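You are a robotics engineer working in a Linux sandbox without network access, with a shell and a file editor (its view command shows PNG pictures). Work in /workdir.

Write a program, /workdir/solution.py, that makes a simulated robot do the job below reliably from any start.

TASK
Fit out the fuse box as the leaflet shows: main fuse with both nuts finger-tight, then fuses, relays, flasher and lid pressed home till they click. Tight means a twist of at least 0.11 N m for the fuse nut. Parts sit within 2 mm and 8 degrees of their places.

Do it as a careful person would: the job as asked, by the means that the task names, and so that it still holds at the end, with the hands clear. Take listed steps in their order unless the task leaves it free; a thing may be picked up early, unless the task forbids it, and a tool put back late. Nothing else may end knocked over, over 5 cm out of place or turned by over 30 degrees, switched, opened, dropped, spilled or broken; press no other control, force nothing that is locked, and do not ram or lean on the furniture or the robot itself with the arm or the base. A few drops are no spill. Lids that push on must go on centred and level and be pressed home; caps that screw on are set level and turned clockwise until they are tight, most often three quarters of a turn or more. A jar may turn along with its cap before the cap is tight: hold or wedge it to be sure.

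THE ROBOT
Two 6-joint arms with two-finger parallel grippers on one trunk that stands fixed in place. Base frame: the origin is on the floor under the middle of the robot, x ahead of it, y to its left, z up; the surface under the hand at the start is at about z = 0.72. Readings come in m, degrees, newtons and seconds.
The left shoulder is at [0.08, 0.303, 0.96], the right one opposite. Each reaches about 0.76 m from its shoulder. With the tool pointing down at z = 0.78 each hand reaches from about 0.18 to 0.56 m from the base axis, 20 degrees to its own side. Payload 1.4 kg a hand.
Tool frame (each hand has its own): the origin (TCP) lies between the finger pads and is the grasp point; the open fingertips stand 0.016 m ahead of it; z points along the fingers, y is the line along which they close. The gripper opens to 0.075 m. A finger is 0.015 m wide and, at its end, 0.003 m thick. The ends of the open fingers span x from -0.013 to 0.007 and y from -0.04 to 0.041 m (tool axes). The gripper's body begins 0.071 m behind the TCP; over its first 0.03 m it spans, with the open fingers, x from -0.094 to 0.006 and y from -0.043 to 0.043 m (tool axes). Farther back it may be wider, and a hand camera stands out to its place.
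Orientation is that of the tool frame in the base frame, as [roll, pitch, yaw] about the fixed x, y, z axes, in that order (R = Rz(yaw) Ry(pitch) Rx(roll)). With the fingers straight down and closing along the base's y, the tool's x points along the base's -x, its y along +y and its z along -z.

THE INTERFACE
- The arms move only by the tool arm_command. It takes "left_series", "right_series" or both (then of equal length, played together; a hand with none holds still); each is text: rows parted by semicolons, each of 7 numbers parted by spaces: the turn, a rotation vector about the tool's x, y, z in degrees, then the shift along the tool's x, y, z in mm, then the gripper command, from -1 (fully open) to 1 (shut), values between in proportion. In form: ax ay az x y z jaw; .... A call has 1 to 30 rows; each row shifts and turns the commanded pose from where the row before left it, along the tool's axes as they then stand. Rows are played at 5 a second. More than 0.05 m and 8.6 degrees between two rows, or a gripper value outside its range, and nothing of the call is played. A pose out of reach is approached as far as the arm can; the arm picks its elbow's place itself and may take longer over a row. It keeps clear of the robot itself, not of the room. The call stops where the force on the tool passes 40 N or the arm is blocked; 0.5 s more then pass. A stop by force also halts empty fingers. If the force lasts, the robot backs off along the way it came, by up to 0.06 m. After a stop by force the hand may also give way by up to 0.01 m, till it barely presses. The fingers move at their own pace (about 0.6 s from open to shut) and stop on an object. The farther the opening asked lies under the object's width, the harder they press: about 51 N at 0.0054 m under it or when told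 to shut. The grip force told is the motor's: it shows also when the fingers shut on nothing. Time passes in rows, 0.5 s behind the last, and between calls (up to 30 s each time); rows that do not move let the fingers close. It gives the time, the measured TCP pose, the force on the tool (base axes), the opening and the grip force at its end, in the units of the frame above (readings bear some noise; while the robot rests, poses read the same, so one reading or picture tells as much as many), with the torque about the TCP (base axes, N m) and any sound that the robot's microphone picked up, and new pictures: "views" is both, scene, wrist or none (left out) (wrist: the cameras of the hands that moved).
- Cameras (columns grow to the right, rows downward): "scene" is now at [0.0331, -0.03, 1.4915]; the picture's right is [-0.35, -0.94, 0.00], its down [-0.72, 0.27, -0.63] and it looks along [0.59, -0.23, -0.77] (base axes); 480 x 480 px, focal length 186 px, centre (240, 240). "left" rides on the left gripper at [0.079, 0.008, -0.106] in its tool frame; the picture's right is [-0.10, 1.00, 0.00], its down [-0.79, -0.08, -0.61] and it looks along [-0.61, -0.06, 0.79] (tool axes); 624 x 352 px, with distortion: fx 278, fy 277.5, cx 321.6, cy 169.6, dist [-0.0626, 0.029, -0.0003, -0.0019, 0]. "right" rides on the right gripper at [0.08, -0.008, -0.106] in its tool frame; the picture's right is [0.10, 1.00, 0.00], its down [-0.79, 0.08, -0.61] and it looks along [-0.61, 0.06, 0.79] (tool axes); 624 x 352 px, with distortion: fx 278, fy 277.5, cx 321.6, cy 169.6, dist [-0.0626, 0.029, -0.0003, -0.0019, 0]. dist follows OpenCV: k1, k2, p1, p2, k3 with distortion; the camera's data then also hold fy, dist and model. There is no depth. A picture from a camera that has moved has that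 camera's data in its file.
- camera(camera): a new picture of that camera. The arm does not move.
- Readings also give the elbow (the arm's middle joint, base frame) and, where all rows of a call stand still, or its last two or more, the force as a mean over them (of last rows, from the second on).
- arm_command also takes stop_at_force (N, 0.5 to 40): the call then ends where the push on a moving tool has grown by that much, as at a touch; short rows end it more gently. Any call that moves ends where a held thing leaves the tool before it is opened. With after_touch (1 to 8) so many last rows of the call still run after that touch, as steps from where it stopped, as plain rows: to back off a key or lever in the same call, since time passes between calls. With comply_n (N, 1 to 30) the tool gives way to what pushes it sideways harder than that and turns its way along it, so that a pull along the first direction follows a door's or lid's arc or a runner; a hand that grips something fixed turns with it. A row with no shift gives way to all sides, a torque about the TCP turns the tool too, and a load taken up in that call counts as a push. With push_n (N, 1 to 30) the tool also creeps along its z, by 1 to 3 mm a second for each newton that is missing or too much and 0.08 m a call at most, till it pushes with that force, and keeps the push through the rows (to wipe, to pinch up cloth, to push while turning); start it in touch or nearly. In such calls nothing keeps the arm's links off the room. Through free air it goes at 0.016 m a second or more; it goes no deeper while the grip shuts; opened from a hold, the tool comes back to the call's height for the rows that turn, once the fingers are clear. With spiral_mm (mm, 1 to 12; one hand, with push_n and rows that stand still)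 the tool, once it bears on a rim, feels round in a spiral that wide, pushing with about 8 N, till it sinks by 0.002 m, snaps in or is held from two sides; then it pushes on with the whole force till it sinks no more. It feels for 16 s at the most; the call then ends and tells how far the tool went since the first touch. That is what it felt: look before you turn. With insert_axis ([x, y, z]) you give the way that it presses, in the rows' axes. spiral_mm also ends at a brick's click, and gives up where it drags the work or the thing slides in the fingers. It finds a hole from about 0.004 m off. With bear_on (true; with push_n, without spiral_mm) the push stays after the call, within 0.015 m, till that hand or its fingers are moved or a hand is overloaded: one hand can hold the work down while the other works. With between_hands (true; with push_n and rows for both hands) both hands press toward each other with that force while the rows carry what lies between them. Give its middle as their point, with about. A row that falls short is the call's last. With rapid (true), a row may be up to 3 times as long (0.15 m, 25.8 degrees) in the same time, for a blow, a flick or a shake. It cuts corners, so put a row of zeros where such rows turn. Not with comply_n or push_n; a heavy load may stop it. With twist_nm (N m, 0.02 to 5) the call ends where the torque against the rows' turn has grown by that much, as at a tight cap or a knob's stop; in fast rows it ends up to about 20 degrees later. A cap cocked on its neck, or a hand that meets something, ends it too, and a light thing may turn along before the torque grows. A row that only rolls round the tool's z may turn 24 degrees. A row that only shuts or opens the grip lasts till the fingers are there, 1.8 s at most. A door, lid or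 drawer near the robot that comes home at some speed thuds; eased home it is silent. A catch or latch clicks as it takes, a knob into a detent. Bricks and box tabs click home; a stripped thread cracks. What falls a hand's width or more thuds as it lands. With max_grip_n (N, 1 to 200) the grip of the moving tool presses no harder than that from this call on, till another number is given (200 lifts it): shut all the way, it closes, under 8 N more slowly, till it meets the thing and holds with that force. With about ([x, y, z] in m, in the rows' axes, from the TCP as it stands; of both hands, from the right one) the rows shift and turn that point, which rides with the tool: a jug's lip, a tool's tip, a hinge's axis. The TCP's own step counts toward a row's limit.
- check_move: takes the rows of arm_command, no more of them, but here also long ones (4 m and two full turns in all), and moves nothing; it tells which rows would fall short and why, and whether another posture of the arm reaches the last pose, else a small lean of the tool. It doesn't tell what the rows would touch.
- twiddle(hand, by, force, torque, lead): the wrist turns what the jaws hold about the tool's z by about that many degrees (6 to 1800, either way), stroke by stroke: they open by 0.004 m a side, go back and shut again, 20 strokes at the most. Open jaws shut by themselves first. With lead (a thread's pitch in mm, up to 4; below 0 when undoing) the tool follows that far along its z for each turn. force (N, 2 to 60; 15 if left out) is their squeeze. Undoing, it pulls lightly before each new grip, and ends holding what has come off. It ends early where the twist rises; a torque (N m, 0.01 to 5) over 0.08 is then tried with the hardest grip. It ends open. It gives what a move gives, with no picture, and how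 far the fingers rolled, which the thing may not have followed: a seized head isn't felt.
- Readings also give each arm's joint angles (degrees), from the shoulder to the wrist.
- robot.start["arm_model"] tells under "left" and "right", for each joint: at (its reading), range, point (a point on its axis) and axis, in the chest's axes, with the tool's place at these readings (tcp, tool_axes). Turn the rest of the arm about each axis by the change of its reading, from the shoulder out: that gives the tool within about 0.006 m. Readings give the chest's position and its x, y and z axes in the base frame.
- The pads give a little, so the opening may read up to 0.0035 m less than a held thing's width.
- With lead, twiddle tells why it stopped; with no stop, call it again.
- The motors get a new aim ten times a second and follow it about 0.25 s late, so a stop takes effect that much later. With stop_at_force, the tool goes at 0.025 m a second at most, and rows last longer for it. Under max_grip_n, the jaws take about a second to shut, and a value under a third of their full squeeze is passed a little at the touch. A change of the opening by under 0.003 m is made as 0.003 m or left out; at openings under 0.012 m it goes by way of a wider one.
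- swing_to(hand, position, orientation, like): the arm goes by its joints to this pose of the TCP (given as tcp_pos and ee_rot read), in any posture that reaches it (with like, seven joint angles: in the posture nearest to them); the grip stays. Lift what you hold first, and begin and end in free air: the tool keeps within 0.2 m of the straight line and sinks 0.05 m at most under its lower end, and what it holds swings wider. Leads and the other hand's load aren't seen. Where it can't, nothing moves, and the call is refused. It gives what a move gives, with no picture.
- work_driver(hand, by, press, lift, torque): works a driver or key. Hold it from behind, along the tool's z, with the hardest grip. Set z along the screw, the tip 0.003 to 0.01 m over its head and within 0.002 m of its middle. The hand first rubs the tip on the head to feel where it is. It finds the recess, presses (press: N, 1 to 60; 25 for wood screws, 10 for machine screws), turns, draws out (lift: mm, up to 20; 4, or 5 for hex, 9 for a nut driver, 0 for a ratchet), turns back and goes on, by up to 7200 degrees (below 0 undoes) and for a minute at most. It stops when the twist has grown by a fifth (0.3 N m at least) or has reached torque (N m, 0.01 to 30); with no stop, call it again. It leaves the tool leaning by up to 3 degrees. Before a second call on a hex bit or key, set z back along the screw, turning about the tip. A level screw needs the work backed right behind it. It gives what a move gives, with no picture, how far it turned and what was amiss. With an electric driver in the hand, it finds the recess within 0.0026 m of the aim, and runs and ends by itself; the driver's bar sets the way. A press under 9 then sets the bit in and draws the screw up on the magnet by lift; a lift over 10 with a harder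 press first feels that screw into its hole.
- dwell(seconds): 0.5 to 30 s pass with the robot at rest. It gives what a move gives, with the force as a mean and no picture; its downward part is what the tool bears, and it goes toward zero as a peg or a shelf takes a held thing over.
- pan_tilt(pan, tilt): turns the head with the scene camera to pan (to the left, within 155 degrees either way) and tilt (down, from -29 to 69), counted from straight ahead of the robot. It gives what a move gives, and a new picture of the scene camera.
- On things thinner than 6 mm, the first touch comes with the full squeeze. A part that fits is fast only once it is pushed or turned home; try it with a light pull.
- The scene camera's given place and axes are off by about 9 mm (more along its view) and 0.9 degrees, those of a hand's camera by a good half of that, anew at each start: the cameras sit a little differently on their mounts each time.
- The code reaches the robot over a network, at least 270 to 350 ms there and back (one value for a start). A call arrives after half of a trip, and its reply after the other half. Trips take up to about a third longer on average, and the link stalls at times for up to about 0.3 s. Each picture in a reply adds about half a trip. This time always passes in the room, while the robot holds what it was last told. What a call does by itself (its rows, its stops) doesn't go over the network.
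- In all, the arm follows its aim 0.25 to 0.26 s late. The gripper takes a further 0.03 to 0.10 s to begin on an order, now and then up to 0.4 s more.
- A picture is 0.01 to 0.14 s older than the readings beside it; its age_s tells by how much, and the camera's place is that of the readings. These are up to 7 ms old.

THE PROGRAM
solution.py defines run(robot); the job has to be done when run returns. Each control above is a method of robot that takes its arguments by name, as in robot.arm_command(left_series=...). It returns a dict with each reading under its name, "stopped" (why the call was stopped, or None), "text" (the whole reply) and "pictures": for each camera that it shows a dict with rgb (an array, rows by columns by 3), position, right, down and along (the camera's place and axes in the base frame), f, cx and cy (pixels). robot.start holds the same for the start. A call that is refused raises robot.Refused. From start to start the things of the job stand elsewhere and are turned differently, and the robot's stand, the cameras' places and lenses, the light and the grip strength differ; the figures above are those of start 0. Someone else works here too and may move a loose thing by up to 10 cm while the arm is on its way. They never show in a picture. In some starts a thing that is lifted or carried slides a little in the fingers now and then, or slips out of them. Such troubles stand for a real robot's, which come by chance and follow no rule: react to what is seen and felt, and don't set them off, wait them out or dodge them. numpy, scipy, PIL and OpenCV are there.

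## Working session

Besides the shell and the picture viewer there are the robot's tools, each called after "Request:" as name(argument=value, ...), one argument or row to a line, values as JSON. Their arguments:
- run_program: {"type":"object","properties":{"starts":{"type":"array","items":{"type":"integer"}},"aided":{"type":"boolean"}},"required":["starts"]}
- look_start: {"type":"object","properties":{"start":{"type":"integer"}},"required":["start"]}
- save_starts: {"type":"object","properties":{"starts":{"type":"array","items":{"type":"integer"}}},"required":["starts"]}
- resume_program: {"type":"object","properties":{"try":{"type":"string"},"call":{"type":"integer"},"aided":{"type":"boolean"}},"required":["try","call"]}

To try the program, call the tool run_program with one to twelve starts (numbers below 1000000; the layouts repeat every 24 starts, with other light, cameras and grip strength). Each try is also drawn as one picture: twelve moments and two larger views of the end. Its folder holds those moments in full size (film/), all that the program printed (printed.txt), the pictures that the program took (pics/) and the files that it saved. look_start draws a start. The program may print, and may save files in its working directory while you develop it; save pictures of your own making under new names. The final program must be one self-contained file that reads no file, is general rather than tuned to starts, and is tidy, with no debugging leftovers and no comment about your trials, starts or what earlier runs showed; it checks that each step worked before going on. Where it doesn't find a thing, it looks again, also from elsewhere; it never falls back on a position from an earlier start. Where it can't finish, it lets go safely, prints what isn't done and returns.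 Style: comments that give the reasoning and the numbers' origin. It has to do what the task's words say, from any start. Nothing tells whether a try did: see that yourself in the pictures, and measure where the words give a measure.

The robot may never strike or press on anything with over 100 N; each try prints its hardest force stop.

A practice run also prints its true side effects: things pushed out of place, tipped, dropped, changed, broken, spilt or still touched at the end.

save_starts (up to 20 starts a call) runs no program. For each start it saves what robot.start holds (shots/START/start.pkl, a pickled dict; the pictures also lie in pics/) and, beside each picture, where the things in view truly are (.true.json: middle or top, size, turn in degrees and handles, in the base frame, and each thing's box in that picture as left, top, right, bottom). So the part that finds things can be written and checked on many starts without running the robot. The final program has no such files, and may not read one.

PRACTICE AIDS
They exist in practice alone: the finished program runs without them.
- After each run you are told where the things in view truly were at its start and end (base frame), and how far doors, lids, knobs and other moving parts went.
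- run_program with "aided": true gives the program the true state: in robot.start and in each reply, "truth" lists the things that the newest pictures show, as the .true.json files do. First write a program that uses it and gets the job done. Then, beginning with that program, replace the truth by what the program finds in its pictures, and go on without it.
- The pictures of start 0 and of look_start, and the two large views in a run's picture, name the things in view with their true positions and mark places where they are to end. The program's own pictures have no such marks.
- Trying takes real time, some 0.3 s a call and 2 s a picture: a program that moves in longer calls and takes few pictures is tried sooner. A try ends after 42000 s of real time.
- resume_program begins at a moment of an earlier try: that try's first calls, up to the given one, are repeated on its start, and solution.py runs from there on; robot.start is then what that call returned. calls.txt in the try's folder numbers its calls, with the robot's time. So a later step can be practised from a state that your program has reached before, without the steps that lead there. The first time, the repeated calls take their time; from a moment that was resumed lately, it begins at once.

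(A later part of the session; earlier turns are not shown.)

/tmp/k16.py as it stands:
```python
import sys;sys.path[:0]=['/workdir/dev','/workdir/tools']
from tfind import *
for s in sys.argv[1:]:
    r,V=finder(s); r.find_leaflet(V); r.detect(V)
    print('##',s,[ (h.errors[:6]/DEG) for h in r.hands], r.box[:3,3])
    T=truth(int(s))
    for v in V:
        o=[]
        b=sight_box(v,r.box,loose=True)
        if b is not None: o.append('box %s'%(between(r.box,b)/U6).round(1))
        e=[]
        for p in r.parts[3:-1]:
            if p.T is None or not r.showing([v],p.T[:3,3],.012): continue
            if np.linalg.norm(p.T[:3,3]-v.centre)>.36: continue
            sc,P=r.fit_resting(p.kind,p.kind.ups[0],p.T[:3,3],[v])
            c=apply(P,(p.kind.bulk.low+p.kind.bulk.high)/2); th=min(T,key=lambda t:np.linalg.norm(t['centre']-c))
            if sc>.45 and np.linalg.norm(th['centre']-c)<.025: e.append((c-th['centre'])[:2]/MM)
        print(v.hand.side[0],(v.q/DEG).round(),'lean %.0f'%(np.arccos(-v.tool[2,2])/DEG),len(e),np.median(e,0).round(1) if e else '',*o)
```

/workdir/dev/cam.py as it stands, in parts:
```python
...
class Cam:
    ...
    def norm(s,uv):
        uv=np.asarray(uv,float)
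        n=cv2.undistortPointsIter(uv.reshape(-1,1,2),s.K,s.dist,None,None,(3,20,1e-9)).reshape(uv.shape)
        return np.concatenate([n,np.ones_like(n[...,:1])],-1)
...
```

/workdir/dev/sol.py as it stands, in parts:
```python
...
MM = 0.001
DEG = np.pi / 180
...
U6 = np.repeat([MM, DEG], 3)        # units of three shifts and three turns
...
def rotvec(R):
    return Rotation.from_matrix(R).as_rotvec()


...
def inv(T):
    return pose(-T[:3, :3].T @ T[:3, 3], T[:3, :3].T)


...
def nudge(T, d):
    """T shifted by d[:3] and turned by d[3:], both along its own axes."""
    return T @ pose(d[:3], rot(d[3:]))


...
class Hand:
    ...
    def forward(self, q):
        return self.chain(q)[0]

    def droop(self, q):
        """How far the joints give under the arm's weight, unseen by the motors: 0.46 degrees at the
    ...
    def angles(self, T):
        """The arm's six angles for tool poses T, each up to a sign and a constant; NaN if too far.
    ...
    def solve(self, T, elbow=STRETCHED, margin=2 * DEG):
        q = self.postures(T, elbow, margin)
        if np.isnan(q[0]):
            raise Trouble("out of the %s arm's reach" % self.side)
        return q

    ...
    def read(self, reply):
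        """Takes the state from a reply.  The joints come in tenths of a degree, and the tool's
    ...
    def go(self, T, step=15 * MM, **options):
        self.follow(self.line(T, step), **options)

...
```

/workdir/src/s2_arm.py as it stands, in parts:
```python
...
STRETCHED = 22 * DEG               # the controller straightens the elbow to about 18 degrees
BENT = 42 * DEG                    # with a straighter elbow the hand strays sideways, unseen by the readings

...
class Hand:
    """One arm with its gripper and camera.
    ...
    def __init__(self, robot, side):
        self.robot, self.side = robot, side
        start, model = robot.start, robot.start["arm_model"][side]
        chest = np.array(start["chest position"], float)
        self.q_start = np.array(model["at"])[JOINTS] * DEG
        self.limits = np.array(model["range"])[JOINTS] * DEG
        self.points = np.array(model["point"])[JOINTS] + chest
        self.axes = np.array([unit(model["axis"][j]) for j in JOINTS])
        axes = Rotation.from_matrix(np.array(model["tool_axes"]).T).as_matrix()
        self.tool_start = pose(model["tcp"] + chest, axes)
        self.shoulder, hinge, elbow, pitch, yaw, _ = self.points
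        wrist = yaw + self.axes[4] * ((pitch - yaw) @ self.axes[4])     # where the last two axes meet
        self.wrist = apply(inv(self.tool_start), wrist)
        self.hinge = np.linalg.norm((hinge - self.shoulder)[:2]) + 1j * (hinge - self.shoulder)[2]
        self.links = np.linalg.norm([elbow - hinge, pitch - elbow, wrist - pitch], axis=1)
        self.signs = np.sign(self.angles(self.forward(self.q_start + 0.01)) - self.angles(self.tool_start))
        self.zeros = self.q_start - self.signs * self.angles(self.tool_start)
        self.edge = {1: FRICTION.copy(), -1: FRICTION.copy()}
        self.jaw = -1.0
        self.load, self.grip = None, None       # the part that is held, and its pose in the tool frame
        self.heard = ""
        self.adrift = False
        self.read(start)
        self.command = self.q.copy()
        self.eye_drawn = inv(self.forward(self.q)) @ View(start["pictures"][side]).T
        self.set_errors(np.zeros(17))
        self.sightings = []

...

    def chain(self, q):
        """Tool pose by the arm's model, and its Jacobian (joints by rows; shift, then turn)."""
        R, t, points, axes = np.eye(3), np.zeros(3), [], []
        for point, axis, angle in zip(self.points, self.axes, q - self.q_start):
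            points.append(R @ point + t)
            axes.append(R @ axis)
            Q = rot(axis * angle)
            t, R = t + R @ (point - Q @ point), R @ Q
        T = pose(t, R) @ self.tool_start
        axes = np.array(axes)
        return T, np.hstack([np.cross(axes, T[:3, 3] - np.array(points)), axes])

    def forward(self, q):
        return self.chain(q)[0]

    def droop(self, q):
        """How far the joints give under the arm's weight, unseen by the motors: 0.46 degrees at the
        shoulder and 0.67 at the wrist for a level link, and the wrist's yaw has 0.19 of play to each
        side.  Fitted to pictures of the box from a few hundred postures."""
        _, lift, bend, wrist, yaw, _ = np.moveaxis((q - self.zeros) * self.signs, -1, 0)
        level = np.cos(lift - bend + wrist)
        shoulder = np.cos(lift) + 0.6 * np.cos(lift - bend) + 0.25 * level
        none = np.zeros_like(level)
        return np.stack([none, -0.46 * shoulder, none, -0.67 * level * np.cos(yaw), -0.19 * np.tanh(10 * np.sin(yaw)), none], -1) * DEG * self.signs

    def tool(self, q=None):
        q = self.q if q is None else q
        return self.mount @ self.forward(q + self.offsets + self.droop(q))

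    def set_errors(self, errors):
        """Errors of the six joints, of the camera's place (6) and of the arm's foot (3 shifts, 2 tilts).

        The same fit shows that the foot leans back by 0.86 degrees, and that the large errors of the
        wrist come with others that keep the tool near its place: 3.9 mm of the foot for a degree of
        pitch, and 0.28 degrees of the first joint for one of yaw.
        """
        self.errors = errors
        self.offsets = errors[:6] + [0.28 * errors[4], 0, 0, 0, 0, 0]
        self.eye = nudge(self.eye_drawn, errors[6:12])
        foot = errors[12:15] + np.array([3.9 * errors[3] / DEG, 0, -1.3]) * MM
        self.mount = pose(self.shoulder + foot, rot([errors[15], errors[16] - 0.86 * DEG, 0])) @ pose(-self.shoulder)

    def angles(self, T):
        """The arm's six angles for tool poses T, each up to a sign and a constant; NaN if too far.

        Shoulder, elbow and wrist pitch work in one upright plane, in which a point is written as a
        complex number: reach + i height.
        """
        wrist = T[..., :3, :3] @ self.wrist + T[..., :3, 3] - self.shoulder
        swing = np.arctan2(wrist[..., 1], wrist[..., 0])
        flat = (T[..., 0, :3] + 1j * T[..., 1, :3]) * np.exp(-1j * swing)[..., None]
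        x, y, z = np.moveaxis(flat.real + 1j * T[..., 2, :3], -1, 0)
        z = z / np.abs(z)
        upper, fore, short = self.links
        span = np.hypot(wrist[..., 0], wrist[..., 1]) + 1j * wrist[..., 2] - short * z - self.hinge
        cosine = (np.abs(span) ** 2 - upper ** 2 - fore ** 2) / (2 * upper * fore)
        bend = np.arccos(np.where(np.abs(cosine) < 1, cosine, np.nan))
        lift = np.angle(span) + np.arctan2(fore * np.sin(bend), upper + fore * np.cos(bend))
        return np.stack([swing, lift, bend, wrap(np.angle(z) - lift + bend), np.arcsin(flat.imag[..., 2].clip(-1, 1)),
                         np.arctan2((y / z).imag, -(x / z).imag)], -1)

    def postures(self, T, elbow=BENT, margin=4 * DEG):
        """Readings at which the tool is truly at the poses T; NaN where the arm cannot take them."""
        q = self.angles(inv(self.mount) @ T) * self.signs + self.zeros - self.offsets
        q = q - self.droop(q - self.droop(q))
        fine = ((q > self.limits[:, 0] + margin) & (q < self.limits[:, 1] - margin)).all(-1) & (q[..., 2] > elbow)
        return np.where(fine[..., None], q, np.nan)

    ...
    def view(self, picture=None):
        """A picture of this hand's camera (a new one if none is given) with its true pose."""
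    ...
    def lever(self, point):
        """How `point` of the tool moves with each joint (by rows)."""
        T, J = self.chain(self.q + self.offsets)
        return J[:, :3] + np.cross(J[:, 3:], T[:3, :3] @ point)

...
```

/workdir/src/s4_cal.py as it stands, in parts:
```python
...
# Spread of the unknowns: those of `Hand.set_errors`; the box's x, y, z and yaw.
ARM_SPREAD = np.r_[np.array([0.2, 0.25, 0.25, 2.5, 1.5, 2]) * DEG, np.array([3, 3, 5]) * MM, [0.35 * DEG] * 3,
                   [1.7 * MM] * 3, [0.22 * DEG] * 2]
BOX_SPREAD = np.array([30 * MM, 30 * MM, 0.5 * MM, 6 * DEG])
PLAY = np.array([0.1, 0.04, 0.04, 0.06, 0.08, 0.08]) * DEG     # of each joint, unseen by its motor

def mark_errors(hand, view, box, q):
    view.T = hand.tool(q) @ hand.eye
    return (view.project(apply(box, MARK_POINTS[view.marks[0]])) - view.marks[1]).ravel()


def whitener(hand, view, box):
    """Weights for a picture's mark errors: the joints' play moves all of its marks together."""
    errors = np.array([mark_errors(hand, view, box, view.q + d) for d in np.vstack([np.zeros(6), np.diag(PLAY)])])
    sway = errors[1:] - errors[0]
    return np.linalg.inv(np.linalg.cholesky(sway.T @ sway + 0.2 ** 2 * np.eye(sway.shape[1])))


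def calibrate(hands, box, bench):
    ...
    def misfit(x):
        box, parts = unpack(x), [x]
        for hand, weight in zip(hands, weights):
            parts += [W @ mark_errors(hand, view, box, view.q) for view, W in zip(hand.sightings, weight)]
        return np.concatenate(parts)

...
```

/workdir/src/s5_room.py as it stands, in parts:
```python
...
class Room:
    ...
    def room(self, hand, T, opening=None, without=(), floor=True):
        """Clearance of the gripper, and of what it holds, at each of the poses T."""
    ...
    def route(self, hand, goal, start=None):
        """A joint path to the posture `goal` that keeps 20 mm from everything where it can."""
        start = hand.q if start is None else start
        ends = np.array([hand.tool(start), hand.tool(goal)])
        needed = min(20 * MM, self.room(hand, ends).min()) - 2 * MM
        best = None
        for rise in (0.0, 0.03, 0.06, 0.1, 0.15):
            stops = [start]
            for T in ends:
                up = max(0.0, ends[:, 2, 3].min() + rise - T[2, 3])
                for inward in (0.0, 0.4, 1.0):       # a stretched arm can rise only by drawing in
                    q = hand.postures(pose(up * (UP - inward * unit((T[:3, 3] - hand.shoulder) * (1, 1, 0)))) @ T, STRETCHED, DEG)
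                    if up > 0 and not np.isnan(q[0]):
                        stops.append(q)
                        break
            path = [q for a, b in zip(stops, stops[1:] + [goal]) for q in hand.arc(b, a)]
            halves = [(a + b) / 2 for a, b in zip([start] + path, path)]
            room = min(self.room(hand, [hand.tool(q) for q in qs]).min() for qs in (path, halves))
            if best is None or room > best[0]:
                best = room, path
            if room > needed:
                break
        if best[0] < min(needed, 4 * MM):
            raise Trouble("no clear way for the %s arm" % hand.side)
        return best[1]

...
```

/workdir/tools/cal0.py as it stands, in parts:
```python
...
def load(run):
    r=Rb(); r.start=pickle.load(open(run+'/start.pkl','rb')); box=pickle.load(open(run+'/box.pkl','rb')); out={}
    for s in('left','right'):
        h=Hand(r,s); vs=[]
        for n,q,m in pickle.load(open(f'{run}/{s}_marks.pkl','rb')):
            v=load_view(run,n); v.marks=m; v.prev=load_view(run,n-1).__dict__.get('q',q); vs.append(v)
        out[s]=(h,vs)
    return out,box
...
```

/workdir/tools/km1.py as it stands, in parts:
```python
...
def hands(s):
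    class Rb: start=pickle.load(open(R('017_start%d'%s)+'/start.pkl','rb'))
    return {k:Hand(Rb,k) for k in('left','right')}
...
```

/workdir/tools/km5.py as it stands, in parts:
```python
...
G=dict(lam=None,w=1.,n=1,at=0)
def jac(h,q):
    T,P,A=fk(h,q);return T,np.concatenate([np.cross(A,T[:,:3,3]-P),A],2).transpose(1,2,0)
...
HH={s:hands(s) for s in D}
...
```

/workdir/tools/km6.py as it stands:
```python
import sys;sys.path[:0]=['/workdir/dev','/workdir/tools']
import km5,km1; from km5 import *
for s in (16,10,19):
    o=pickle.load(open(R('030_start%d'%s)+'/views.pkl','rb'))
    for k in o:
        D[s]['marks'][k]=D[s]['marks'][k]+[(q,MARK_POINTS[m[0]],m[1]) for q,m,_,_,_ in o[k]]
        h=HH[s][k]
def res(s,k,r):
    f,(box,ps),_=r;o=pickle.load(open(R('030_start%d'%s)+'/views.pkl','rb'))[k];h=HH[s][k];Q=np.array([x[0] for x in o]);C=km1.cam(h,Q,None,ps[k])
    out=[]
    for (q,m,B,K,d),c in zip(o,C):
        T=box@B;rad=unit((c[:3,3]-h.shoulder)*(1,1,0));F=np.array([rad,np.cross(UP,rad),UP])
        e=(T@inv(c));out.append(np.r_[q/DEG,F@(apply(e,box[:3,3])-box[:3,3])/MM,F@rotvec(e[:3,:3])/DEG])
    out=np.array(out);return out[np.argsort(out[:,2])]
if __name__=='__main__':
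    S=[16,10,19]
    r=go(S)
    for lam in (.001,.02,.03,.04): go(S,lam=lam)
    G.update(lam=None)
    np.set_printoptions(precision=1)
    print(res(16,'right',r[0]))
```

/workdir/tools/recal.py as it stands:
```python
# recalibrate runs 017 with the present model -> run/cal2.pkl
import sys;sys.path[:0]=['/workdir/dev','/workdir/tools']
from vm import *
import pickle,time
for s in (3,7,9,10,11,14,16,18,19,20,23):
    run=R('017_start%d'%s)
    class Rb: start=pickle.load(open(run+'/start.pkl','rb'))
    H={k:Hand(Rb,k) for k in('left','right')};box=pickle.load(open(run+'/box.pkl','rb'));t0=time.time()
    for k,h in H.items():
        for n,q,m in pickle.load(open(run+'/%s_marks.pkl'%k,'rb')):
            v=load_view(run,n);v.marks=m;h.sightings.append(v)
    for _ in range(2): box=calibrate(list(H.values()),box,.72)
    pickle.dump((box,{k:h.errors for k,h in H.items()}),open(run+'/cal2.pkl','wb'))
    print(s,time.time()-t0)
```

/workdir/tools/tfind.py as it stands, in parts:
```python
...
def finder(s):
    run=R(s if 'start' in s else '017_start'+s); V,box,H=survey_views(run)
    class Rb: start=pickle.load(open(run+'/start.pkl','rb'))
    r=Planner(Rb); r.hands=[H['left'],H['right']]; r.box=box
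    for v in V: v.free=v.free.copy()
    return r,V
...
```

```bash
cd /workdir; cat > tools/km7.py <<'E'
import sys;sys.path[:0]=['/workdir/dev','/workdir/tools']
import km6,km1; from km6 import *
KN=np.array([20,30,38,46,54,62,75])*DEG
TERMS['fade']=(6,np.full(6,.6));TERMS['c']=(3,np.full(3,10*MM));TERMS['dr']=(3,np.full(3,.3))
def cam(h,Q,tau,p):
    off=p['off']+np.array([.28*p['off'][4],0,0,0,0,0]);base=p['base']+np.array([3.9*off[3]/DEG,0,-1.3])*MM
    dr=h.droop(Q)
    if 'dr' in p: dr=dr*(1+np.r_[0,p['dr'][0],0,p['dr'][1:],0])
    q=Q+off+dr;E=np.zeros((6,6));tilt=np.r_[p['tilt']+[0,-.86*DEG],0]
    T0,J=jac(h,Q);U,S,Vt=np.linalg.svd(J);c=G.get('c',np.zeros(3));E[0,:3]=-c
    e=np.tile(np.r_[base+c,0,0,0],(len(Q),1))
    if G.get('kt'): e+=np.c_[np.cross(tilt,T0[:,:3,3]-h.shoulder),np.tile(tilt,(len(Q),1))]
    else: E[0,3:]=tilt
    f=1/S;f[:,-1]*=1-np.interp(Q[:,2],KN,np.r_[p['fade'],0]) if 'fade' in p else G['f'](Q[:,2],S[:,-1])
    q=q+np.einsum('nij,ni->nj',Vt,f*np.einsum('nij,ni->nj',U,e))
    return fk(h,q,E)[0]@nudge(h.eye_drawn,p['eye'])
km1.cam=cam
if __name__=='__main__':
  for kt in (0,1):
    G['kt']=kt
    for s in (16,10,19):
        f,(b,ps),e=r=fit(s,['base','tilt','fade','dr'],True,H=HH[s]);print(kt,s,'%.0f'%(2*f.cost),e)
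        for k in ps: print('   ',k,'j4 %.1f'%(ps[k]['off'][3]/DEG),'fade',ps[k]['fade'],'base',ps[k]['base']/MM,'dr',ps[k]['dr'],'minj3 %.0f'%(min(x[0][2] for x in D[s]['marks'][k])/DEG))
    if kt: np.set_printoptions(precision=1);print(res(19,'left',r)[:14])
E
OMP_NUM_THREADS=1 timeout 550 python3 tools/km7.py
```

```text
0 16 1311 [np.float64(1.0350552238816253), np.float64(1.627997867373857)]
    left j4 1.2 fade [-0.17 -0.16 -0.09 -0.14  0.02 -0.05] base [1.74 1.98 0.04] dr [ 0.04 -0.17 -0.02] minj3 26
    right j4 4.8 fade [-0.    1.01  0.6   0.48  0.16 -0.02] base [ 0.45 -0.38 -3.39] dr [0.26 0.4  0.05] minj3 35
0 10 1426 [np.float64(1.679246763148635), np.float64(0.5566069258692089)]
    left j4 3.9 fade [0.41 0.95 0.37 0.26 0.15 0.03] base [ 3.81  4.72 -3.16] dr [ 0.3  -0.16 -0.26] minj3 19
    right j4 -1.9 fade [ 0.8   0.37  0.08 -0.    0.03  0.02] base [-1.93  0.4   0.56] dr [ 0.15 -0.13  0.02] minj3 26
0 19 2520 [np.float64(1.687322876059464), np.float64(1.33933969654742)]
    left j4 -4.6 fade [0.9  0.61 0.52 0.09 0.2  0.01] base [-1.1   1.55  6.95] dr [ 1.59  0.67 -0.45] minj3 24
    right j4 1.0 fade [-0.01 -0.31  0.14 -0.07  0.04  0.15] base [ 1.35  0.4  -0.92] dr [ 0.02  0.16 -0.3 ] minj3 25
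1 16 1317 [np.float64(1.0332146166749028), np.float64(1.6435191111108087)]
    left j4 1.2 fade [-0.1  -0.13 -0.09 -0.15  0.03 -0.07] base [1.71 2.03 0.1 ] dr [ 0.03 -0.17 -0.03] minj3 26
    right j4 4.8 fade [ 0.    1.04  0.64  0.51  0.17 -0.02] base [ 0.35 -0.3  -3.37] dr [0.25 0.39 0.05] minj3 35
1 10 1424 [np.float64(1.6814151318702422), np.float64(0.5546864662143525)]
    left j4 3.9 fade [0.32 1.03 0.43 0.29 0.17 0.03] base [ 3.45  4.68 -3.11] dr [ 0.3  -0.15 -0.24] minj3 19
    right j4 -1.9 fade [0.76 0.36 0.08 0.   0.03 0.02] base [-1.84  0.33  0.48] dr [ 0.16 -0.12  0.03] minj3 26
1 19 2524 [np.float64(1.686778783720681), np.float64(1.3610703663546737)]
    left j4 -4.6 fade [0.89 0.59 0.51 0.09 0.2  0.01] base [-0.86  1.51  7.03] dr [ 1.6   0.68 -0.47] minj3 24
    right j4 1.0 fade [-0.02 -0.43  0.19 -0.12  0.06  0.18] base [ 1.56  0.39 -0.9 ] dr [ 0.02  0.12 -0.28] minj3 25
[[ 30.8  72.7  24.3  70.9  74.5  18.1  -2.3   3.8  -8.4  -0.2   0.6   0.1]
 [ 45.3  68.7  26.7  75.1 102.8 -78.6  -0.7   4.5  -5.3   0.    0.    0.1]
 [ 46.   69.4  27.2  71.1 112.7  95.3  -2.2   4.5  -5.1  -0.2   0.3   0.1]
 [ 53.   74.3  31.6  64.3 120.7 -73.   -1.4   4.   -1.2   0.2   0.1   0.2]
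 [ 46.   65.9  32.3  67.7 106.2  -0.6  -1.6   3.9  -3.2  -0.1   0.2   0.1]
 [ 34.3  69.4  32.8  62.6  88.3  81.   -1.    0.1  -3.6  -0.2   0.2  -0.2]
 [ 20.6  69.5  38.8  60.5  54.2  68.   -0.8  -0.3  -3.3   0.1   0.4   0. ]
 [ 45.3  66.2  40.   55.2 103.8 -12.1  -1.3   1.    0.6  -0.   -0.1  -0. ]
 [ 30.9  65.3  41.5  53.7  72.5   7.2   0.5   2.8  -1.3  -0.    0.2   0.1]
 [ 50.1  61.8  47.3  57.9 112.3 -73.9   0.   -0.9   2.7   0.   -0.3   0. ]
 [ 34.6  56.9  48.4  57.6  80.8 -12.3   0.8   0.5   2.1  -0.   -0.1   0.1]
 [ 41.3  61.9  48.5  54.4 105.2  98.5   0.7  -1.6   2.5   0.2  -0.   -0.1]
 [ 21.2  63.1  50.3  50.6  53.6  44.8   1.8   0.    0.4  -0.2  -0.1  -0.2]
 [ 51.4  60.1  56.2  46.1 115.9 -50.3  -0.   -1.8   2.1  -0.2  -0.3  -0.2]]
```

```bash
cd /workdir; cat > /tmp/k8.py <<'E'
import sys;sys.path[:0]=['/workdir/dev','/workdir/tools']
from km7 import *
np.set_printoptions(precision=1)
G['kt']=1
for s,k in ((19,'left'),(10,'left')):
    f,(box,ps),e=fit(s,['base','tilt','fade','dr'],True,H=HH[s]);h=HH[s][k];eye=nudge(h.eye_drawn,ps[k]['eye']);out=[]
    for q,m,B,K,d in pickle.load(open(R('030_start%d'%s)+'/views.pkl','rb'))[k]:
        T=box@B@inv(eye);qt=h.angles(T)*h.signs+h.zeros;T0=h.forward(q)
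        out.append(np.r_[q/DEG,(qt-q)/DEG,(T[:3,3]-T0[:3,3])/MM,rotvec(T[:3,:3]@T0[:3,:3].T)/DEG])
    out=np.array(out);out=out[np.argsort(out[:,2])];print(s,k)
    for o in out[::1 if s==19 else 2]: print(*['%4.0f'%x for x in o[:6]],'|',*['%5.1f'%x for x in o[6:12]],'|',*['%3.0f'%x for x in o[12:15]])
E
OMP_NUM_THREADS=1 timeout 550 python3 /tmp/k8.py
```

```text
19 left
  31   73   24   71   74   18 |   0.4  -4.1   9.2  -8.3   0.4  -2.6 |   7  -4  -5
  45   69   27   75  103  -79 |   1.0  -5.2  10.7  -9.0   0.7  -1.9 |   1 -12   1
  46   69   27   71  113   95 |   0.9  -3.8   7.9  -7.1   0.6  -2.0 |  -1  -9   1
  53   74   32   64  121  -73 |   1.3  -4.0   8.0  -6.8   1.0  -1.4 |  -4 -11   3
  46   66   32   68  106   -1 |   1.0  -4.3   8.4  -7.4   0.6  -2.0 |   0  -8   2
  34   69   33   63   88   81 |   0.9  -4.4   8.9  -7.9   0.5  -2.4 |  -1  -8   2
  21   70   39   61   54   68 |   0.5  -4.5   9.0  -8.2   0.6  -2.5 |  -2  -3  -1
  45   66   40   55  104  -12 |   1.3  -4.9   8.9  -7.6   0.9  -1.9 |  -3  -9   6
  31   65   42   54   73    7 |   0.6  -4.6   8.8  -7.8   0.7  -2.4 |   2  -3   2
  50   62   47   58  112  -74 |   1.7  -4.7   8.0  -6.9   1.0  -1.3 |  -8 -11   8
  35   57   48   58   81  -12 |   1.0  -5.4   9.2  -7.9   0.8  -2.0 |  -1  -5   6
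  41   62   49   54  105   98 |   1.5  -4.9   8.4  -7.0   1.0  -1.7 |  -9  -9   8
  21   63   50   51   54   45 |   0.5  -4.9   9.3  -8.5   0.2  -2.6 |  -4  -1   1
  51   60   56   46  116  -50 |   1.7  -3.9   6.5  -6.1   0.9  -1.5 |  -8 -11   9
  43   53   59   49  103   56 |   1.4  -4.2   6.9  -6.3   1.0  -1.7 |  -7  -7   8
  24   59   61   40   61   67 |   0.6  -5.3   9.0  -8.1   0.7  -2.3 |  -7  -1   7
  34   53   61   49   78  -94 |   1.1  -4.6   7.3  -6.8   0.8  -2.0 |  -3  -8  12
  42   55   62   41   96  -23 |   1.5  -4.2   6.8  -6.5   1.0  -1.9 |  -5  -9   9
  47   49   67   45  111  101 |   1.6  -3.3   5.0  -4.9   1.2  -1.5 |  -9  -8  10
  54   52   71   38  121  -42 |   1.8  -2.9   4.4  -4.6   1.0  -1.3 |  -9 -10   9
  29   50   71   36   74   58 |   0.8  -4.4   7.0  -6.7   0.8  -2.1 |  -5  -2   8
  30   48   74   38   68 -101 |   0.9  -4.2   6.1  -6.0   0.9  -2.3 |  -2  -6  14
  56   51   78   28  127  -61 |   1.7  -2.4   3.6  -3.9   1.3  -1.1 |  -9  -9  10
  34   43   79   32   85   83 |   1.2  -4.0   5.8  -5.9   1.0  -2.0 |  -7  -5  10
  19   53   80   23   50   76 |   0.5  -4.3   7.1  -7.3   0.5  -2.3 |  -9  -0   8
  40   43   81   31   91  -78 |   1.5  -3.7   5.5  -6.0   1.1  -1.7 |  -5  -9  12
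  45   42   85   27  109  108 |   1.9  -3.1   4.5  -4.8   1.4  -1.6 | -11  -9  11
  54   49   87   15  122  -76 |   1.8  -2.5   3.6  -4.1   1.5  -1.4 |  -9  -8  12
  24   42   90   17   63   64 |   0.8  -4.0   5.9  -6.2   0.8  -2.3 |  -7  -1  10
  34   37   93   21   80  -81 |   1.2  -3.5   5.3  -6.2   0.8  -1.8 |  -4  -7  13
  43   37  100    9   98  -65 |   1.5  -3.2   4.2  -4.8   1.2  -1.8 |  -6  -7  15
  31   39  101    3   80   91 |   1.1  -3.6   5.1  -5.5   1.2  -2.2 |  -9  -3  13
  35   35  112   -7   80  -97 |   1.3  -3.1   4.6  -5.7   1.2  -1.8 |  -6  -6  17
10 left
  50   74   19   81  110  -35 |  -0.5  -0.1   2.4   2.2  -0.3   0.8 |  -9  15  -9
  23   66   34   75   59  -36 |  -0.3   4.2  -6.5   7.3  -0.3   0.8 | -12   7  -5
  26   60   39   73   72   86 |  -0.8   3.8  -5.6   6.5  -0.2   0.7 |  -4  10  -9
  28   61   45   69   66 -108 |  -0.9   4.4  -7.2   7.6   0.0   0.5 |  -6  12  -7
  55   60   51   66  121  -75 |  -1.8   2.2  -2.5   3.7   0.4  -0.3 |   7  18  -7
  47   55   57   57  114   92 |  -1.8   2.4  -3.0   4.2  -0.3  -0.3 |   5  18  -9
  32   49   62   57   76  -92 |  -1.4   3.4  -5.3   6.4  -0.0   0.2 |  -1  15  -7
  58   47   72   50  125  -32 |  -1.9   1.2  -0.7   2.4  -0.3  -0.8 |   7  17  -6
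  24   41   78   46   66 -112 |  -1.3   3.3  -5.0   6.3  -0.3   0.2 |  -0  12  -9
  21   45   86   27   59   56 |  -1.1   3.1  -5.0   6.6  -0.5   0.3 |   2   8  -6
  49   38   87   32  116  102 |  -1.9   1.7  -1.6   3.2  -0.7  -0.6 |   5  16 -12
  31   33   92   32   77 -104 |  -1.7   2.4  -3.1   5.1  -0.5   0.0 |   1  15 -11
  56   39   99   17  124  -77 |  -2.4   1.3  -0.6   2.1  -0.8  -1.2 |   9  18 -11
  50   25  107   15  112  110 |  -2.2   1.6  -1.0   2.7  -1.1  -0.8 |   6  16 -14
  60   37  110    1  131  -71 |  -2.6   1.2  -0.2   1.1  -1.3  -1.8 |  11  17 -11
  32   21  117    4   81   69 |  -1.8   2.3  -2.4   4.5  -1.3  -0.2 |   2  11 -12
  56   27  120   -5  123  -67 |  -2.7   1.3  -0.3   1.7  -1.7  -1.4 |   9  16 -13
  40   18  130  -15   96   92 |  -2.4   2.0  -1.7   3.5  -1.9  -0.4 |   6  13 -16
```

```bash
cd /workdir; cat > /tmp/k9.py <<'E'
import sys;sys.path[:0]=['/workdir/dev','/workdir/tools']
from km6 import *
T['base']=(3,np.array([8,8,8])*MM);T['off']=(6,np.array([1,1,1,2.5,1.6,2])*DEG)
S=[16,10,19]
for g in [dict(lam=.03),dict(lam=.05),dict(lam=.07),dict(lam=.05,at=1),dict(lam=.05,at=0,w=.3),dict(lam=.07,w=1,n=2),dict(lam=.1,w=1,n=3)]:
    r=go(S,**g)
    if g==dict(lam=.05):
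      for s,(f,(b,ps),e) in zip(S,r):
        for k in ps: print(s,k,ps[k]['off']/DEG,ps[k]['base']/MM,ps[k]['tilt']/DEG)
E
OMP_NUM_THREADS=1 timeout 570 python3 /tmp/k9.py
```

```text
{'lam': 0.03} chi2 [1643. 1558. 3133.] sum 6334 px [1.5  1.57]
{'lam': 0.05} chi2 [1642. 1793. 2904.] sum 6338 px [1.6  1.66]
16 left [-0.24 -0.08  0.28  0.95 -2.59  0.28] [-0.03  1.91  1.53] [0.29 0.44]
16 right [-0.14  0.07 -0.05  4.92 -0.45  1.52] [ 2.22 -0.94 -5.17] [-0.44  0.05]
10 left [ 0.03  0.19  0.65  3.66 -0.54  1.87] [ 6.8   2.17 -0.78] [-0.06 -0.36]
10 right [ 0.22  0.63 -0.78 -1.79  0.65  1.6 ] [-2.9  -2.11  5.74] [0.25 0.09]
19 left [ 0.02  2.17 -1.16 -4.64  0.35 -3.18] [-6.73  5.92 16.28] [-0.71 -0.11]
19 right [-0.37  0.16  0.53  0.92  0.51  1.44] [ 2.08  2.   -1.08] [ 0.25 -0.4 ]
{'lam': 0.07} chi2 [1863. 2075. 3307.] sum 7245 px [1.67 1.98]
{'lam': 0.05, 'at': 1} chi2 [1654. 1787. 2917.] sum 6358 px [1.61 1.65]
{'lam': 0.05, 'at': 0, 'w': 0.3} chi2 [2147. 2267. 3353.] sum 7768 px [1.65 1.67]
{'lam': 0.07, 'w': 1, 'n': 2} chi2 [1527. 1746. 2863.] sum 6136 px [1.56 1.6 ]
{'lam': 0.1, 'w': 1, 'n': 3} chi2 [1524. 1859. 2971.] sum 6354 px [1.59 1.68]
```

```bash
cd /workdir; python3 - <<'E'
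s=open('tools/km5.py').read()
s=s.replace("        q=q+dq\n","""        if G.get('cap'): dq=dq*np.minimum(1,G['cap']*DEG/np.linalg.norm(dq,ord=G['ord'],axis=1))[:,None]
        if G.get('capt'): t=dq+off; dq=t*np.minimum(1,G['capt']*DEG/np.linalg.norm(t,ord=G['ord'],axis=1))[:,None]-off
        q=q+dq
""")
open('tools/km5.py','w').write(s)
E
cat > /tmp/k9.py <<'E'
import sys;sys.path[:0]=['/workdir/dev','/workdir/tools']
from km6 import *
T['base']=(3,np.array([8,8,8])*MM);T['off']=(6,np.array([1,1,1,2.5,1.6,2])*DEG)
S=[16,10,19]
for g in [dict(lam=.01,cap=6,ord=np.inf),dict(cap=7.5),dict(cap=9),dict(cap=7.5,lam=.025),dict(cap=7.5,lam=.02,n=3),dict(cap=9,n=1,lam=.01,ord=2),dict(cap=0,capt=8.6,ord=np.inf)]:
    r=go(S,**g)
    if g==dict(cap=7.5):
      for s,(f,(b,ps),e) in zip(S,r):
        for k in ps: print(s,k,ps[k]['off']/DEG,ps[k]['base']/MM,ps[k]['tilt']/DEG)
E
OMP_NUM_THREADS=1 timeout 570 python3 /tmp/k9.py
```

```text
{'lam': 0.01, 'cap': 6, 'ord': inf} chi2 [1712. 1170. 1570.] sum 4452 px [1.17 1.8 ]
{'cap': 7.5} chi2 [1457. 1104. 1427.] sum 3987 px [1.1  1.54]
16 left [ 0.11  0.    0.29  1.09 -2.62  0.35] [2.82 3.45 0.92] [0.2  0.27]
16 right [-0.39  0.83 -0.29  4.57 -0.42  1.53] [-1.04  0.4  -0.95] [-0.36 -0.21]
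10 left [-0.08  0.53  0.27  3.6  -0.43  1.68] [2.05 2.84 2.98] [-0.15 -0.16]
10 right [ 0.21  0.22 -0.32 -1.97  0.63  1.67] [-0.78 -1.82  3.91] [0.18 0.14]
19 left [ 0.21  0.6   0.05 -4.45  0.23 -3.01] [ 1.97  1.37 10.47] [-0.38  0.06]
19 right [-0.4   0.41  0.31  0.97  0.53  1.43] [1.1  1.92 1.  ] [ 0.3  -0.43]
{'cap': 9} chi2 [1361. 1130. 1397.] sum 3888 px [1.06 1.46]
{'cap': 7.5, 'lam': 0.025} chi2 [1448. 1437. 1754.] sum 4639 px [1.32 1.48]
{'cap': 7.5, 'lam': 0.02, 'n': 3} chi2 [1572. 1378. 1475.] sum 4425 px [1.27 1.68]
{'cap': 9, 'n': 1, 'lam': 0.01, 'ord': 2} chi2 [1476. 1111. 1439.] sum 4026 px [1.1  1.56]
{'cap': 0, 'capt': 8.6, 'ord': inf} chi2 [2909. 2369. 3123.] sum 8401 px [1.8  2.79]
```

```bash
cd /workdir; cat > tools/km8.py <<'E'
import sys;sys.path[:0]=['/workdir/dev','/workdir/tools']
import km6,km1; from km6 import *
from scipy.optimize import minimize
# globals: cap, lam, tie x, tie z, tie j1, c(3: part of shift that passes through joints), base mean(3), tilt mean, droop(3), off mean(2)
names='cap lam tx tz t1 cx cz bx bz tilt d2 d4 d5 o2 o3 d3 kt'.split()
g0=np.array([8.6,.01,3.9,0,.28,0,0,0,-1.3,-.86,1,1,1,0,0,0,0]);gs=np.array([1,.003,.2,.3,.05,5,5,2,2,.3,.3,.3,.3,.3,.3,.3,.5]);g=dict(zip(names,g0))
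def cam(h,Q,tau,p):
    off=p['off']+np.array([g['t1']*p['off'][4],g['o2']*DEG,g['o3']*DEG,0,0,0]);base=p['base']+np.array([g['tx']*off[3]/DEG+g['bx'],0,g['tz']*off[3]/DEG+g['bz']])*MM
    _,lift,bend,wrist,yaw,_=((Q-h.zeros)*h.signs).T
    q=Q+off+h.droop(Q)*[1,g['d2'],1,g['d4'],g['d5'],1];q[:,2]+=g['d3']*DEG*h.signs[2]*(np.cos(lift-bend)+.4*np.cos(lift-bend+wrist))
    E=np.zeros((6,6));tilt=np.r_[p['tilt']+[0,g['tilt']*DEG],0];c=np.array([g['cx'],0,g['cz']])*MM;E[0,:3]=-c;E[0,3:]=tilt*(1-g['kt'])
    T0,J=jac(h,Q);e=np.r_[base+c,0,0,0]+g['kt']*np.c_[np.cross(tilt,T0[:,:3,3]-h.shoulder),np.tile(tilt,(len(Q),1))]
    dq=np.einsum('nij,ni->nj',J,np.linalg.solve(J@J.transpose(0,2,1)+g['lam']**2*np.eye(6),e[...,None])[...,0])
    dq*=np.minimum(1,g['cap']*DEG/np.abs(dq).max(1))[:,None]
    return fk(h,q+dq,E)[0]@nudge(h.eye_drawn,p['eye'])
km1.cam=cam
T['base']=(3,np.array([2,2,2])*MM);T['off']=(6,np.array([.25,.3,.3,2.5,1.6,2])*DEG)
import scipy.optimize
def ls(f,x0,**k):
    r=scipy.optimize.least_squares(f,X.get(cur[0],x0),loss='soft_l1',f_scale=3,max_nfev=5,ftol=1e-3);r.f=f;X[cur[0]]=r.x;return r
X={};cur=[0];km1.least_squares=ls
for it in range(4):
    Hs=np.diag(1/gs**2)*.3;b=np.zeros(len(gs));chi=[];P=[]
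    for s in D:
        cur[0]=s;f,(bx,ps),e=fit(s,['base','tilt'],True,H=HH[s]);r0=f.f(f.x);chi.append(2*f.cost);Jg=[];P+=list(ps.values())
        for n,d in zip(names,gs): g[n]+=d*.01;Jg.append((f.f(f.x)-r0)/(d*.01));g[n]-=d*.01
        w=(1+(r0/3)**2)**-.25;Jg=np.array(Jg).T*w[:,None];Jx=scipy.optimize.approx_fprime(f.x,f.f,1e-4)*w[:,None]
        Jg-=Jx@np.linalg.lstsq(Jx,Jg,rcond=None)[0];Hs+=Jg.T@Jg;b+=Jg.T@(r0*w)
    print(np.round(chi),round(sum(chi)),*['%s %.3f'%(n,g[n]) for n in names],flush=True)
    for n,d in zip(names,np.linalg.solve(Hs,b)): g[n]-=d
print('sd',*['%s %.2f'%x for x in zip(names,np.sqrt(np.diag(np.linalg.inv(Hs))))])
for t,u in(('off',DEG),('base',MM),('tilt',DEG),('eye',U6)): a=np.array([p[t] for p in P])/u;print(t,a.mean(0),a.std(0))
E
OMP_NUM_THREADS=1 timeout 570 python3 tools/km8.py
```

```text
[ 872.  722.  391. 1911.  988.  639. 4020.  454. 5223.  354.  344.] 15918 cap 8.600 lam 0.010 tx 3.900 tz 0.000 t1 0.280 cx 0.000 cz 0.000 bx 0.000 bz -1.300 tilt -0.860 d2 1.000 d4 1.000 d5 1.000 o2 0.000 o3 0.000 d3 0.000 kt 0.000
[ 347.  340.  254.  903.  416.  309. 1330.  263. 1119.  308.  340.] 5930 cap 8.563 lam 0.008 tx 4.126 tz -0.540 t1 0.301 cx -0.402 cz 0.882 bx 1.089 bz -1.210 tilt -0.878 d2 0.952 d4 1.033 d5 0.894 o2 0.087 o3 0.193 d3 0.001 kt 1.029
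[ 306.  326.  254.  897.  235.  296. 1162.  263. 1113.  308.  340.] 5501 cap 8.604 lam 0.008 tx 4.164 tz -0.603 t1 0.303 cx -0.535 cz 1.118 bx 1.297 bz -1.370 tilt -0.886 d2 0.957 d4 1.019 d5 0.889 o2 0.082 o3 0.200 d3 0.023 kt 1.037
[ 306.  326.  254.  897.  235.  296. 1159.  263. 1115.  308.  341.] 5500 cap 8.614 lam 0.008 tx 4.175 tz -0.625 t1 0.304 cx -0.624 cz 1.473 bx 1.335 bz -1.430 tilt -0.893 d2 0.954 d4 1.014 d5 0.894 o2 0.089 o3 0.195 d3 0.027 kt 0.988
sd cap 0.12 lam 0.00 tx 0.16 tz 0.18 t1 0.04 cx 0.22 cz 0.57 bx 0.46 bz 0.51 tilt 0.06 d2 0.06 d4 0.05 d5 0.05 o2 0.10 o3 0.09 d3 0.06 kt 0.08
off [-0.02 -0.   -0.   -0.13 -0.22  0.09] [0.16 0.21 0.23 2.48 1.43 1.83]
base [-0.01 -0.06 -0.01] [1.31 1.74 0.94]
tilt [-0.01  0.01] [0.2  0.24]
eye [ 0.19  0.05  0.33 -0.05  0.02  0.02] [2.73 1.95 5.17 0.35 0.25 0.23]
```

```bash
cd /workdir; python3 - <<'E'
import re
s=open('src/s2_arm.py').read()
a=s.index('    def chain(self, q):'); b=s.index('    def forward(self, q):')
s=s[:a]+'''    def chain(self, q):
        """Tool poses by the arm's model, and their Jacobians (joints by rows; shift, then turn)."""
        angles = (q - self.q_start)[..., None, None]
        M = np.eye(4) + np.sin(angles) * self.twists + (1 - np.cos(angles)) * (self.twists @ self.twists)
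        for j in range(1, 6):
            M[..., j, :, :] = M[..., j - 1, :, :] @ M[..., j, :, :]
        T = M[..., 5, :, :] @ self.tool_start
        axes, points = ((M[..., :3, :3] @ vectors[..., None])[..., 0] for vectors in (self.axes, self.points))
        return T, np.concatenate([np.cross(axes, T[..., None, :3, 3] - points - M[..., :3, 3]), axes], -1)

'''+s[b:]
a=s.index('    def droop(self, q):'); b=s.index('    def angles(self, T):')
s=s[:a]+'''    def droop(self, q):
        """How far the joints give under the arm's weight: 0.44 degrees at the shoulder and 0.68 at the
        wrist for a level link; the wrist's yaw has 0.17 of play to each side."""
        _, lift, bend, wrist, yaw, _ = np.moveaxis((q - self.zeros) * self.signs, -1, 0)
        level = np.cos(lift - bend + wrist)
        shoulder = np.cos(lift) + 0.6 * np.cos(lift - bend) + 0.25 * level
        none = np.zeros_like(level)
        return np.stack([none, -0.44 * shoulder, none, -0.68 * level * np.cos(yaw), -0.17 * np.tanh(10 * np.sin(yaw)), none], -1) * DEG * self.signs

    def slip(self, q):
        """True joint angles less the readings.  Besides a fixed offset and the droop there is a share
        that acts like a shift and a tilt of the arm's foot, up to 8.6 degrees in any joint.  Form and
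        figures were fitted to pictures of the box from some hundred postures."""
        T, J = self.chain(q)
        wanted = J[..., :3] @ (self.foot + np.cross(self.tilt, T[..., :3, 3] - self.shoulder))[..., None] + J[..., 3:] @ self.tilt[:, None]
        share = np.linalg.solve(J @ np.swapaxes(J, -1, -2) + 0.008 ** 2 * np.eye(6), wanted)[..., 0]
        return self.offsets + self.droop(q) + share / np.maximum(1, np.abs(share).max(-1, keepdims=True) / (8.6 * DEG))

    def tool(self, q=None):
        q = self.q if q is None else np.asarray(q)
        return self.forward(q + self.slip(q))

    def set_errors(self, errors):
        """Errors of the six joints, of the camera's place (6) and of the arm's foot (3 shifts, 2 tilts).

        The same fit gives their means, and shows that the large errors of the wrist come with others
        that keep the tool near its place: 4.2 mm of the foot for a degree of pitch, and 0.3 degrees of
        the first joint for one of yaw.
        """
        self.errors = errors
        self.offsets = errors[:6] + [0.3 * errors[4], 0.09 * DEG, 0.2 * DEG, 0, 0, 0]
        self.eye = nudge(self.eye_drawn, errors[6:12])
        self.foot = errors[12:15] + (np.array([4.2, 0, -0.6]) * errors[3] / DEG + [1.3, 0, -1.4]) * MM
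        self.tilt = np.array([errors[15], errors[16] - 0.89 * DEG, 0])

'''+s[b:]
s=s.replace('''        q = self.angles(inv(self.mount) @ T) * self.signs + self.zeros - self.offsets
        q = q - self.droop(q - self.droop(q))
''','''        true = self.angles(T) * self.signs + self.zeros
        q = true - self.offsets
        near = ((q > self.limits[:, 0] - 5 * DEG) & (q < self.limits[:, 1] + 5 * DEG)).all(-1)
        for _ in range(3 * near.any()):
            q[near] = true[near] - self.slip(q[near])
''').replace("fine = ((q > self.limits[:, 0] + margin)","fine = near & ((q > self.limits[:, 0] + margin)")
s=s.replace('''        axes = Rotation.from_matrix(np.array(model["tool_axes"]).T)''','''        self.twists = np.zeros((6, 4, 4))
        self.twists[:, :3, :3], self.twists[:, :3, 3] = np.cross(np.eye(3), self.axes[:, None]), np.cross(self.points, self.axes)
        axes = Rotation.from_matrix(np.array(model["tool_axes"]).T)''')
s=s.replace("T, J = self.chain(self.q + self.offsets)","T, J = self.chain(self.q + self.slip(self.q))")
s=s.replace("BENT = 42 * DEG                    # with a straighter elbow the hand strays sideways, unseen by the readings","BENT = 36 * DEG                    # a straighter elbow leaves little room for corrections")
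open('src/s2_arm.py','w').write(s)
s=open('src/s4_cal.py').read()
s=s.replace("np.array([0.2, 0.25, 0.25, 2.5, 1.5, 2]) * DEG, np.array([3, 3, 5]) * MM, [0.35 * DEG] * 3,\n                   [1.7 * MM] * 3, [0.22 * DEG] * 2]","np.array([0.22, 0.27, 0.27, 2.5, 1.5, 2]) * DEG, np.array([3, 3, 5]) * MM, [0.33 * DEG] * 3,\n                   np.array([1.7, 2, 1.3]) * MM, [0.25 * DEG] * 2]")
s=s.replace('''def mark_errors(hand, view, box, q):
    view.T = hand.tool(q) @ hand.eye
''','''def mark_errors(view, box, camera):
    view.T = camera
''').replace("np.array([mark_errors(hand, view, box, view.q + d) for d in np.vstack([np.zeros(6), np.diag(PLAY)])])","np.array([mark_errors(view, box, T @ hand.eye) for T in hand.tool(view.q + np.vstack([np.zeros(6), np.diag(PLAY)]))])")
s=s.replace("            parts += [W @ mark_errors(hand, view, box, view.q) for view, W in zip(hand.sightings, weight)]","            cameras = hand.tool([view.q for view in hand.sightings]) @ hand.eye\n            parts += [W @ mark_errors(view, box, T) for view, W, T in zip(hand.sightings, weight, cameras)]")
open('src/s4_cal.py','w').write(s)
s=open('src/s5_room.py').read()
s=s.replace("ends = np.array([hand.tool(start), hand.tool(goal)])","ends = hand.tool([start, goal])").replace("room = min(self.room(hand, [hand.tool(q) for q in qs]).min() for qs in (path, halves))","room = self.room(hand, hand.tool(path + halves)).min()")
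open('src/s5_room.py','w').write(s)
E
tools/build; cat > /tmp/t.py <<'E'
import sys;sys.path[:0]=['/workdir/dev','/workdir/tools']
from tfind import *
r,V=finder('19');h=r.hands[0];rng=np.random.default_rng(0)
Q=np.array([30,50,70,45,90,0])*DEG+rng.uniform(-1,1,(2000,6))*np.array([40,25,47,30,40,100])*DEG
t=time.time();T=h.tool(Q);q=h.postures(T,15*DEG,0);print(time.time()-t,np.nanmax(np.abs(q-Q),0)/DEG,np.nanpercentile(np.abs(q-Q),95,0)/DEG,np.isnan(q[:,0]).sum())
t=time.time();[h.postures(T[i]) for i in range(200)];print((time.time()-t)/200);t=time.time();[h.tool(Q[i]) for i in range(200)];print((time.time()-t)/200)
E
export OMP_NUM_THREADS=1; V=1 python3 tools/recal.py | grep -v "^cal" | tr '\n' ' '; python3 /tmp/t.py; python3 /tmp/k16.py 16 | cut -c1-120
```

```text
3 0.6562550067901611 7 0.5403754711151123 9 0.5620412826538086 10 0.5523152351379395 11 0.549870491027832 14 0.5495693683624268 16 0.5044729709625244 18 0.5452570915222168 19 0.5876712799072266 20 0.543159008026123 23 0.5445764064788818 0.019371509552001953 [0.11 0.35 0.71 0.36 0.11 0.06] [0.01 0.03 0.06 0.03 0.01 0.01] 0
0.00033056378364562986
0.00010596394538879394
## 16 [array([-0.07,  0.09, -0.01,  1.16, -2.63,  0.37]), array([-0.1 ,  0.02, -0.05,  4.62, -0.37,  1.51])] [ 0.5  -0.2
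r [ 53.  21. 108.  47.  90. -86.] lean 1 0 
r [ 32.   8. 126.  52.  89. -84.] lean 10 3 [-0.9 -0.5]
r [-22.  21. 115.  58.  89. -27.] lean 19 4 [-2.  1.]
r [-62.  31.  96.  62.  90. -28.] lean 14 1 [-1.   3.7]
r [-48.  50.  64.  75.  89. -28.] lean 14 1 [-1.5  2.1]
r [-18.  43.  82.  71.  89. -28.] lean 20 1 [-1.3  0.9]
r [ 15.  41.  81.  68.  89. -28.] lean 15 2 [-1.3  0.3] box [-0.3 -1.5  0.5 -0.1  0.2 -0.2]
r [ 36.  61.  43.  82.  90. -29.] lean 10 1 [-2.5  2. ]
r [ 26.  54.  53.  64.  90. -28.] lean 4 1 [2.2 2.9]
r [  7.  60.  44.  81.  90. -29.] lean 10 4 [-2.4  6. ] box [-3.4  4.1  1.8  0.2 -1.   0.6]
r [-17.  53.  57.  75.  90. -28.] lean 10 2 [-0.7  2.8] box [-1.4  1.7  0.7  0.   0.2  0.3]
r [-40.  59.  44.  77.  90. -29.] lean 5 0 
r [-35.  56.  50.  59.  90. -29.] lean 10 0 
r [-16.  53.  55.  63.  90. -28.] lean 5 2 [ 1.7 -0.3]
r [  4.  59.  43.  68.  90. -28.] lean 5 3 [0.9 3.3] box [-0.5  1.7  0.5 -0.3  0.1  0.4]
r [ 20.  60.  42.  57.  91. -28.] lean 15 1 [-1.7  2.5]
r [ 18.  56.  59.  36.  92. -87.] lean 24 1 [-1.3  0. ]
r [  2.  55.  55.  50.  91. -88.] lean 15 1 [-0.1  5.5]
r [-14.  51.  62.  47.  91. -88.] lean 15 3 [1.  1.1]
r [-30.  52.  62.  41.  92. -88.] lean 20 2 [0.1 2.4]
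l [ 39.  20. 108.  49.  92. -84.] lean 1 0  box [ 1.6  0.1  1.1 -0.1 -0.1  0.1]
l [ 33.  42.  73.  62.  92. -86.] lean 1 0 
l [ 30.  55.  52.  61.  93. -86.] lean 10 1 [-2.9 -7. ]
l [ 28.  57.  54.  41.  94. -87.] lean 25 0 
```

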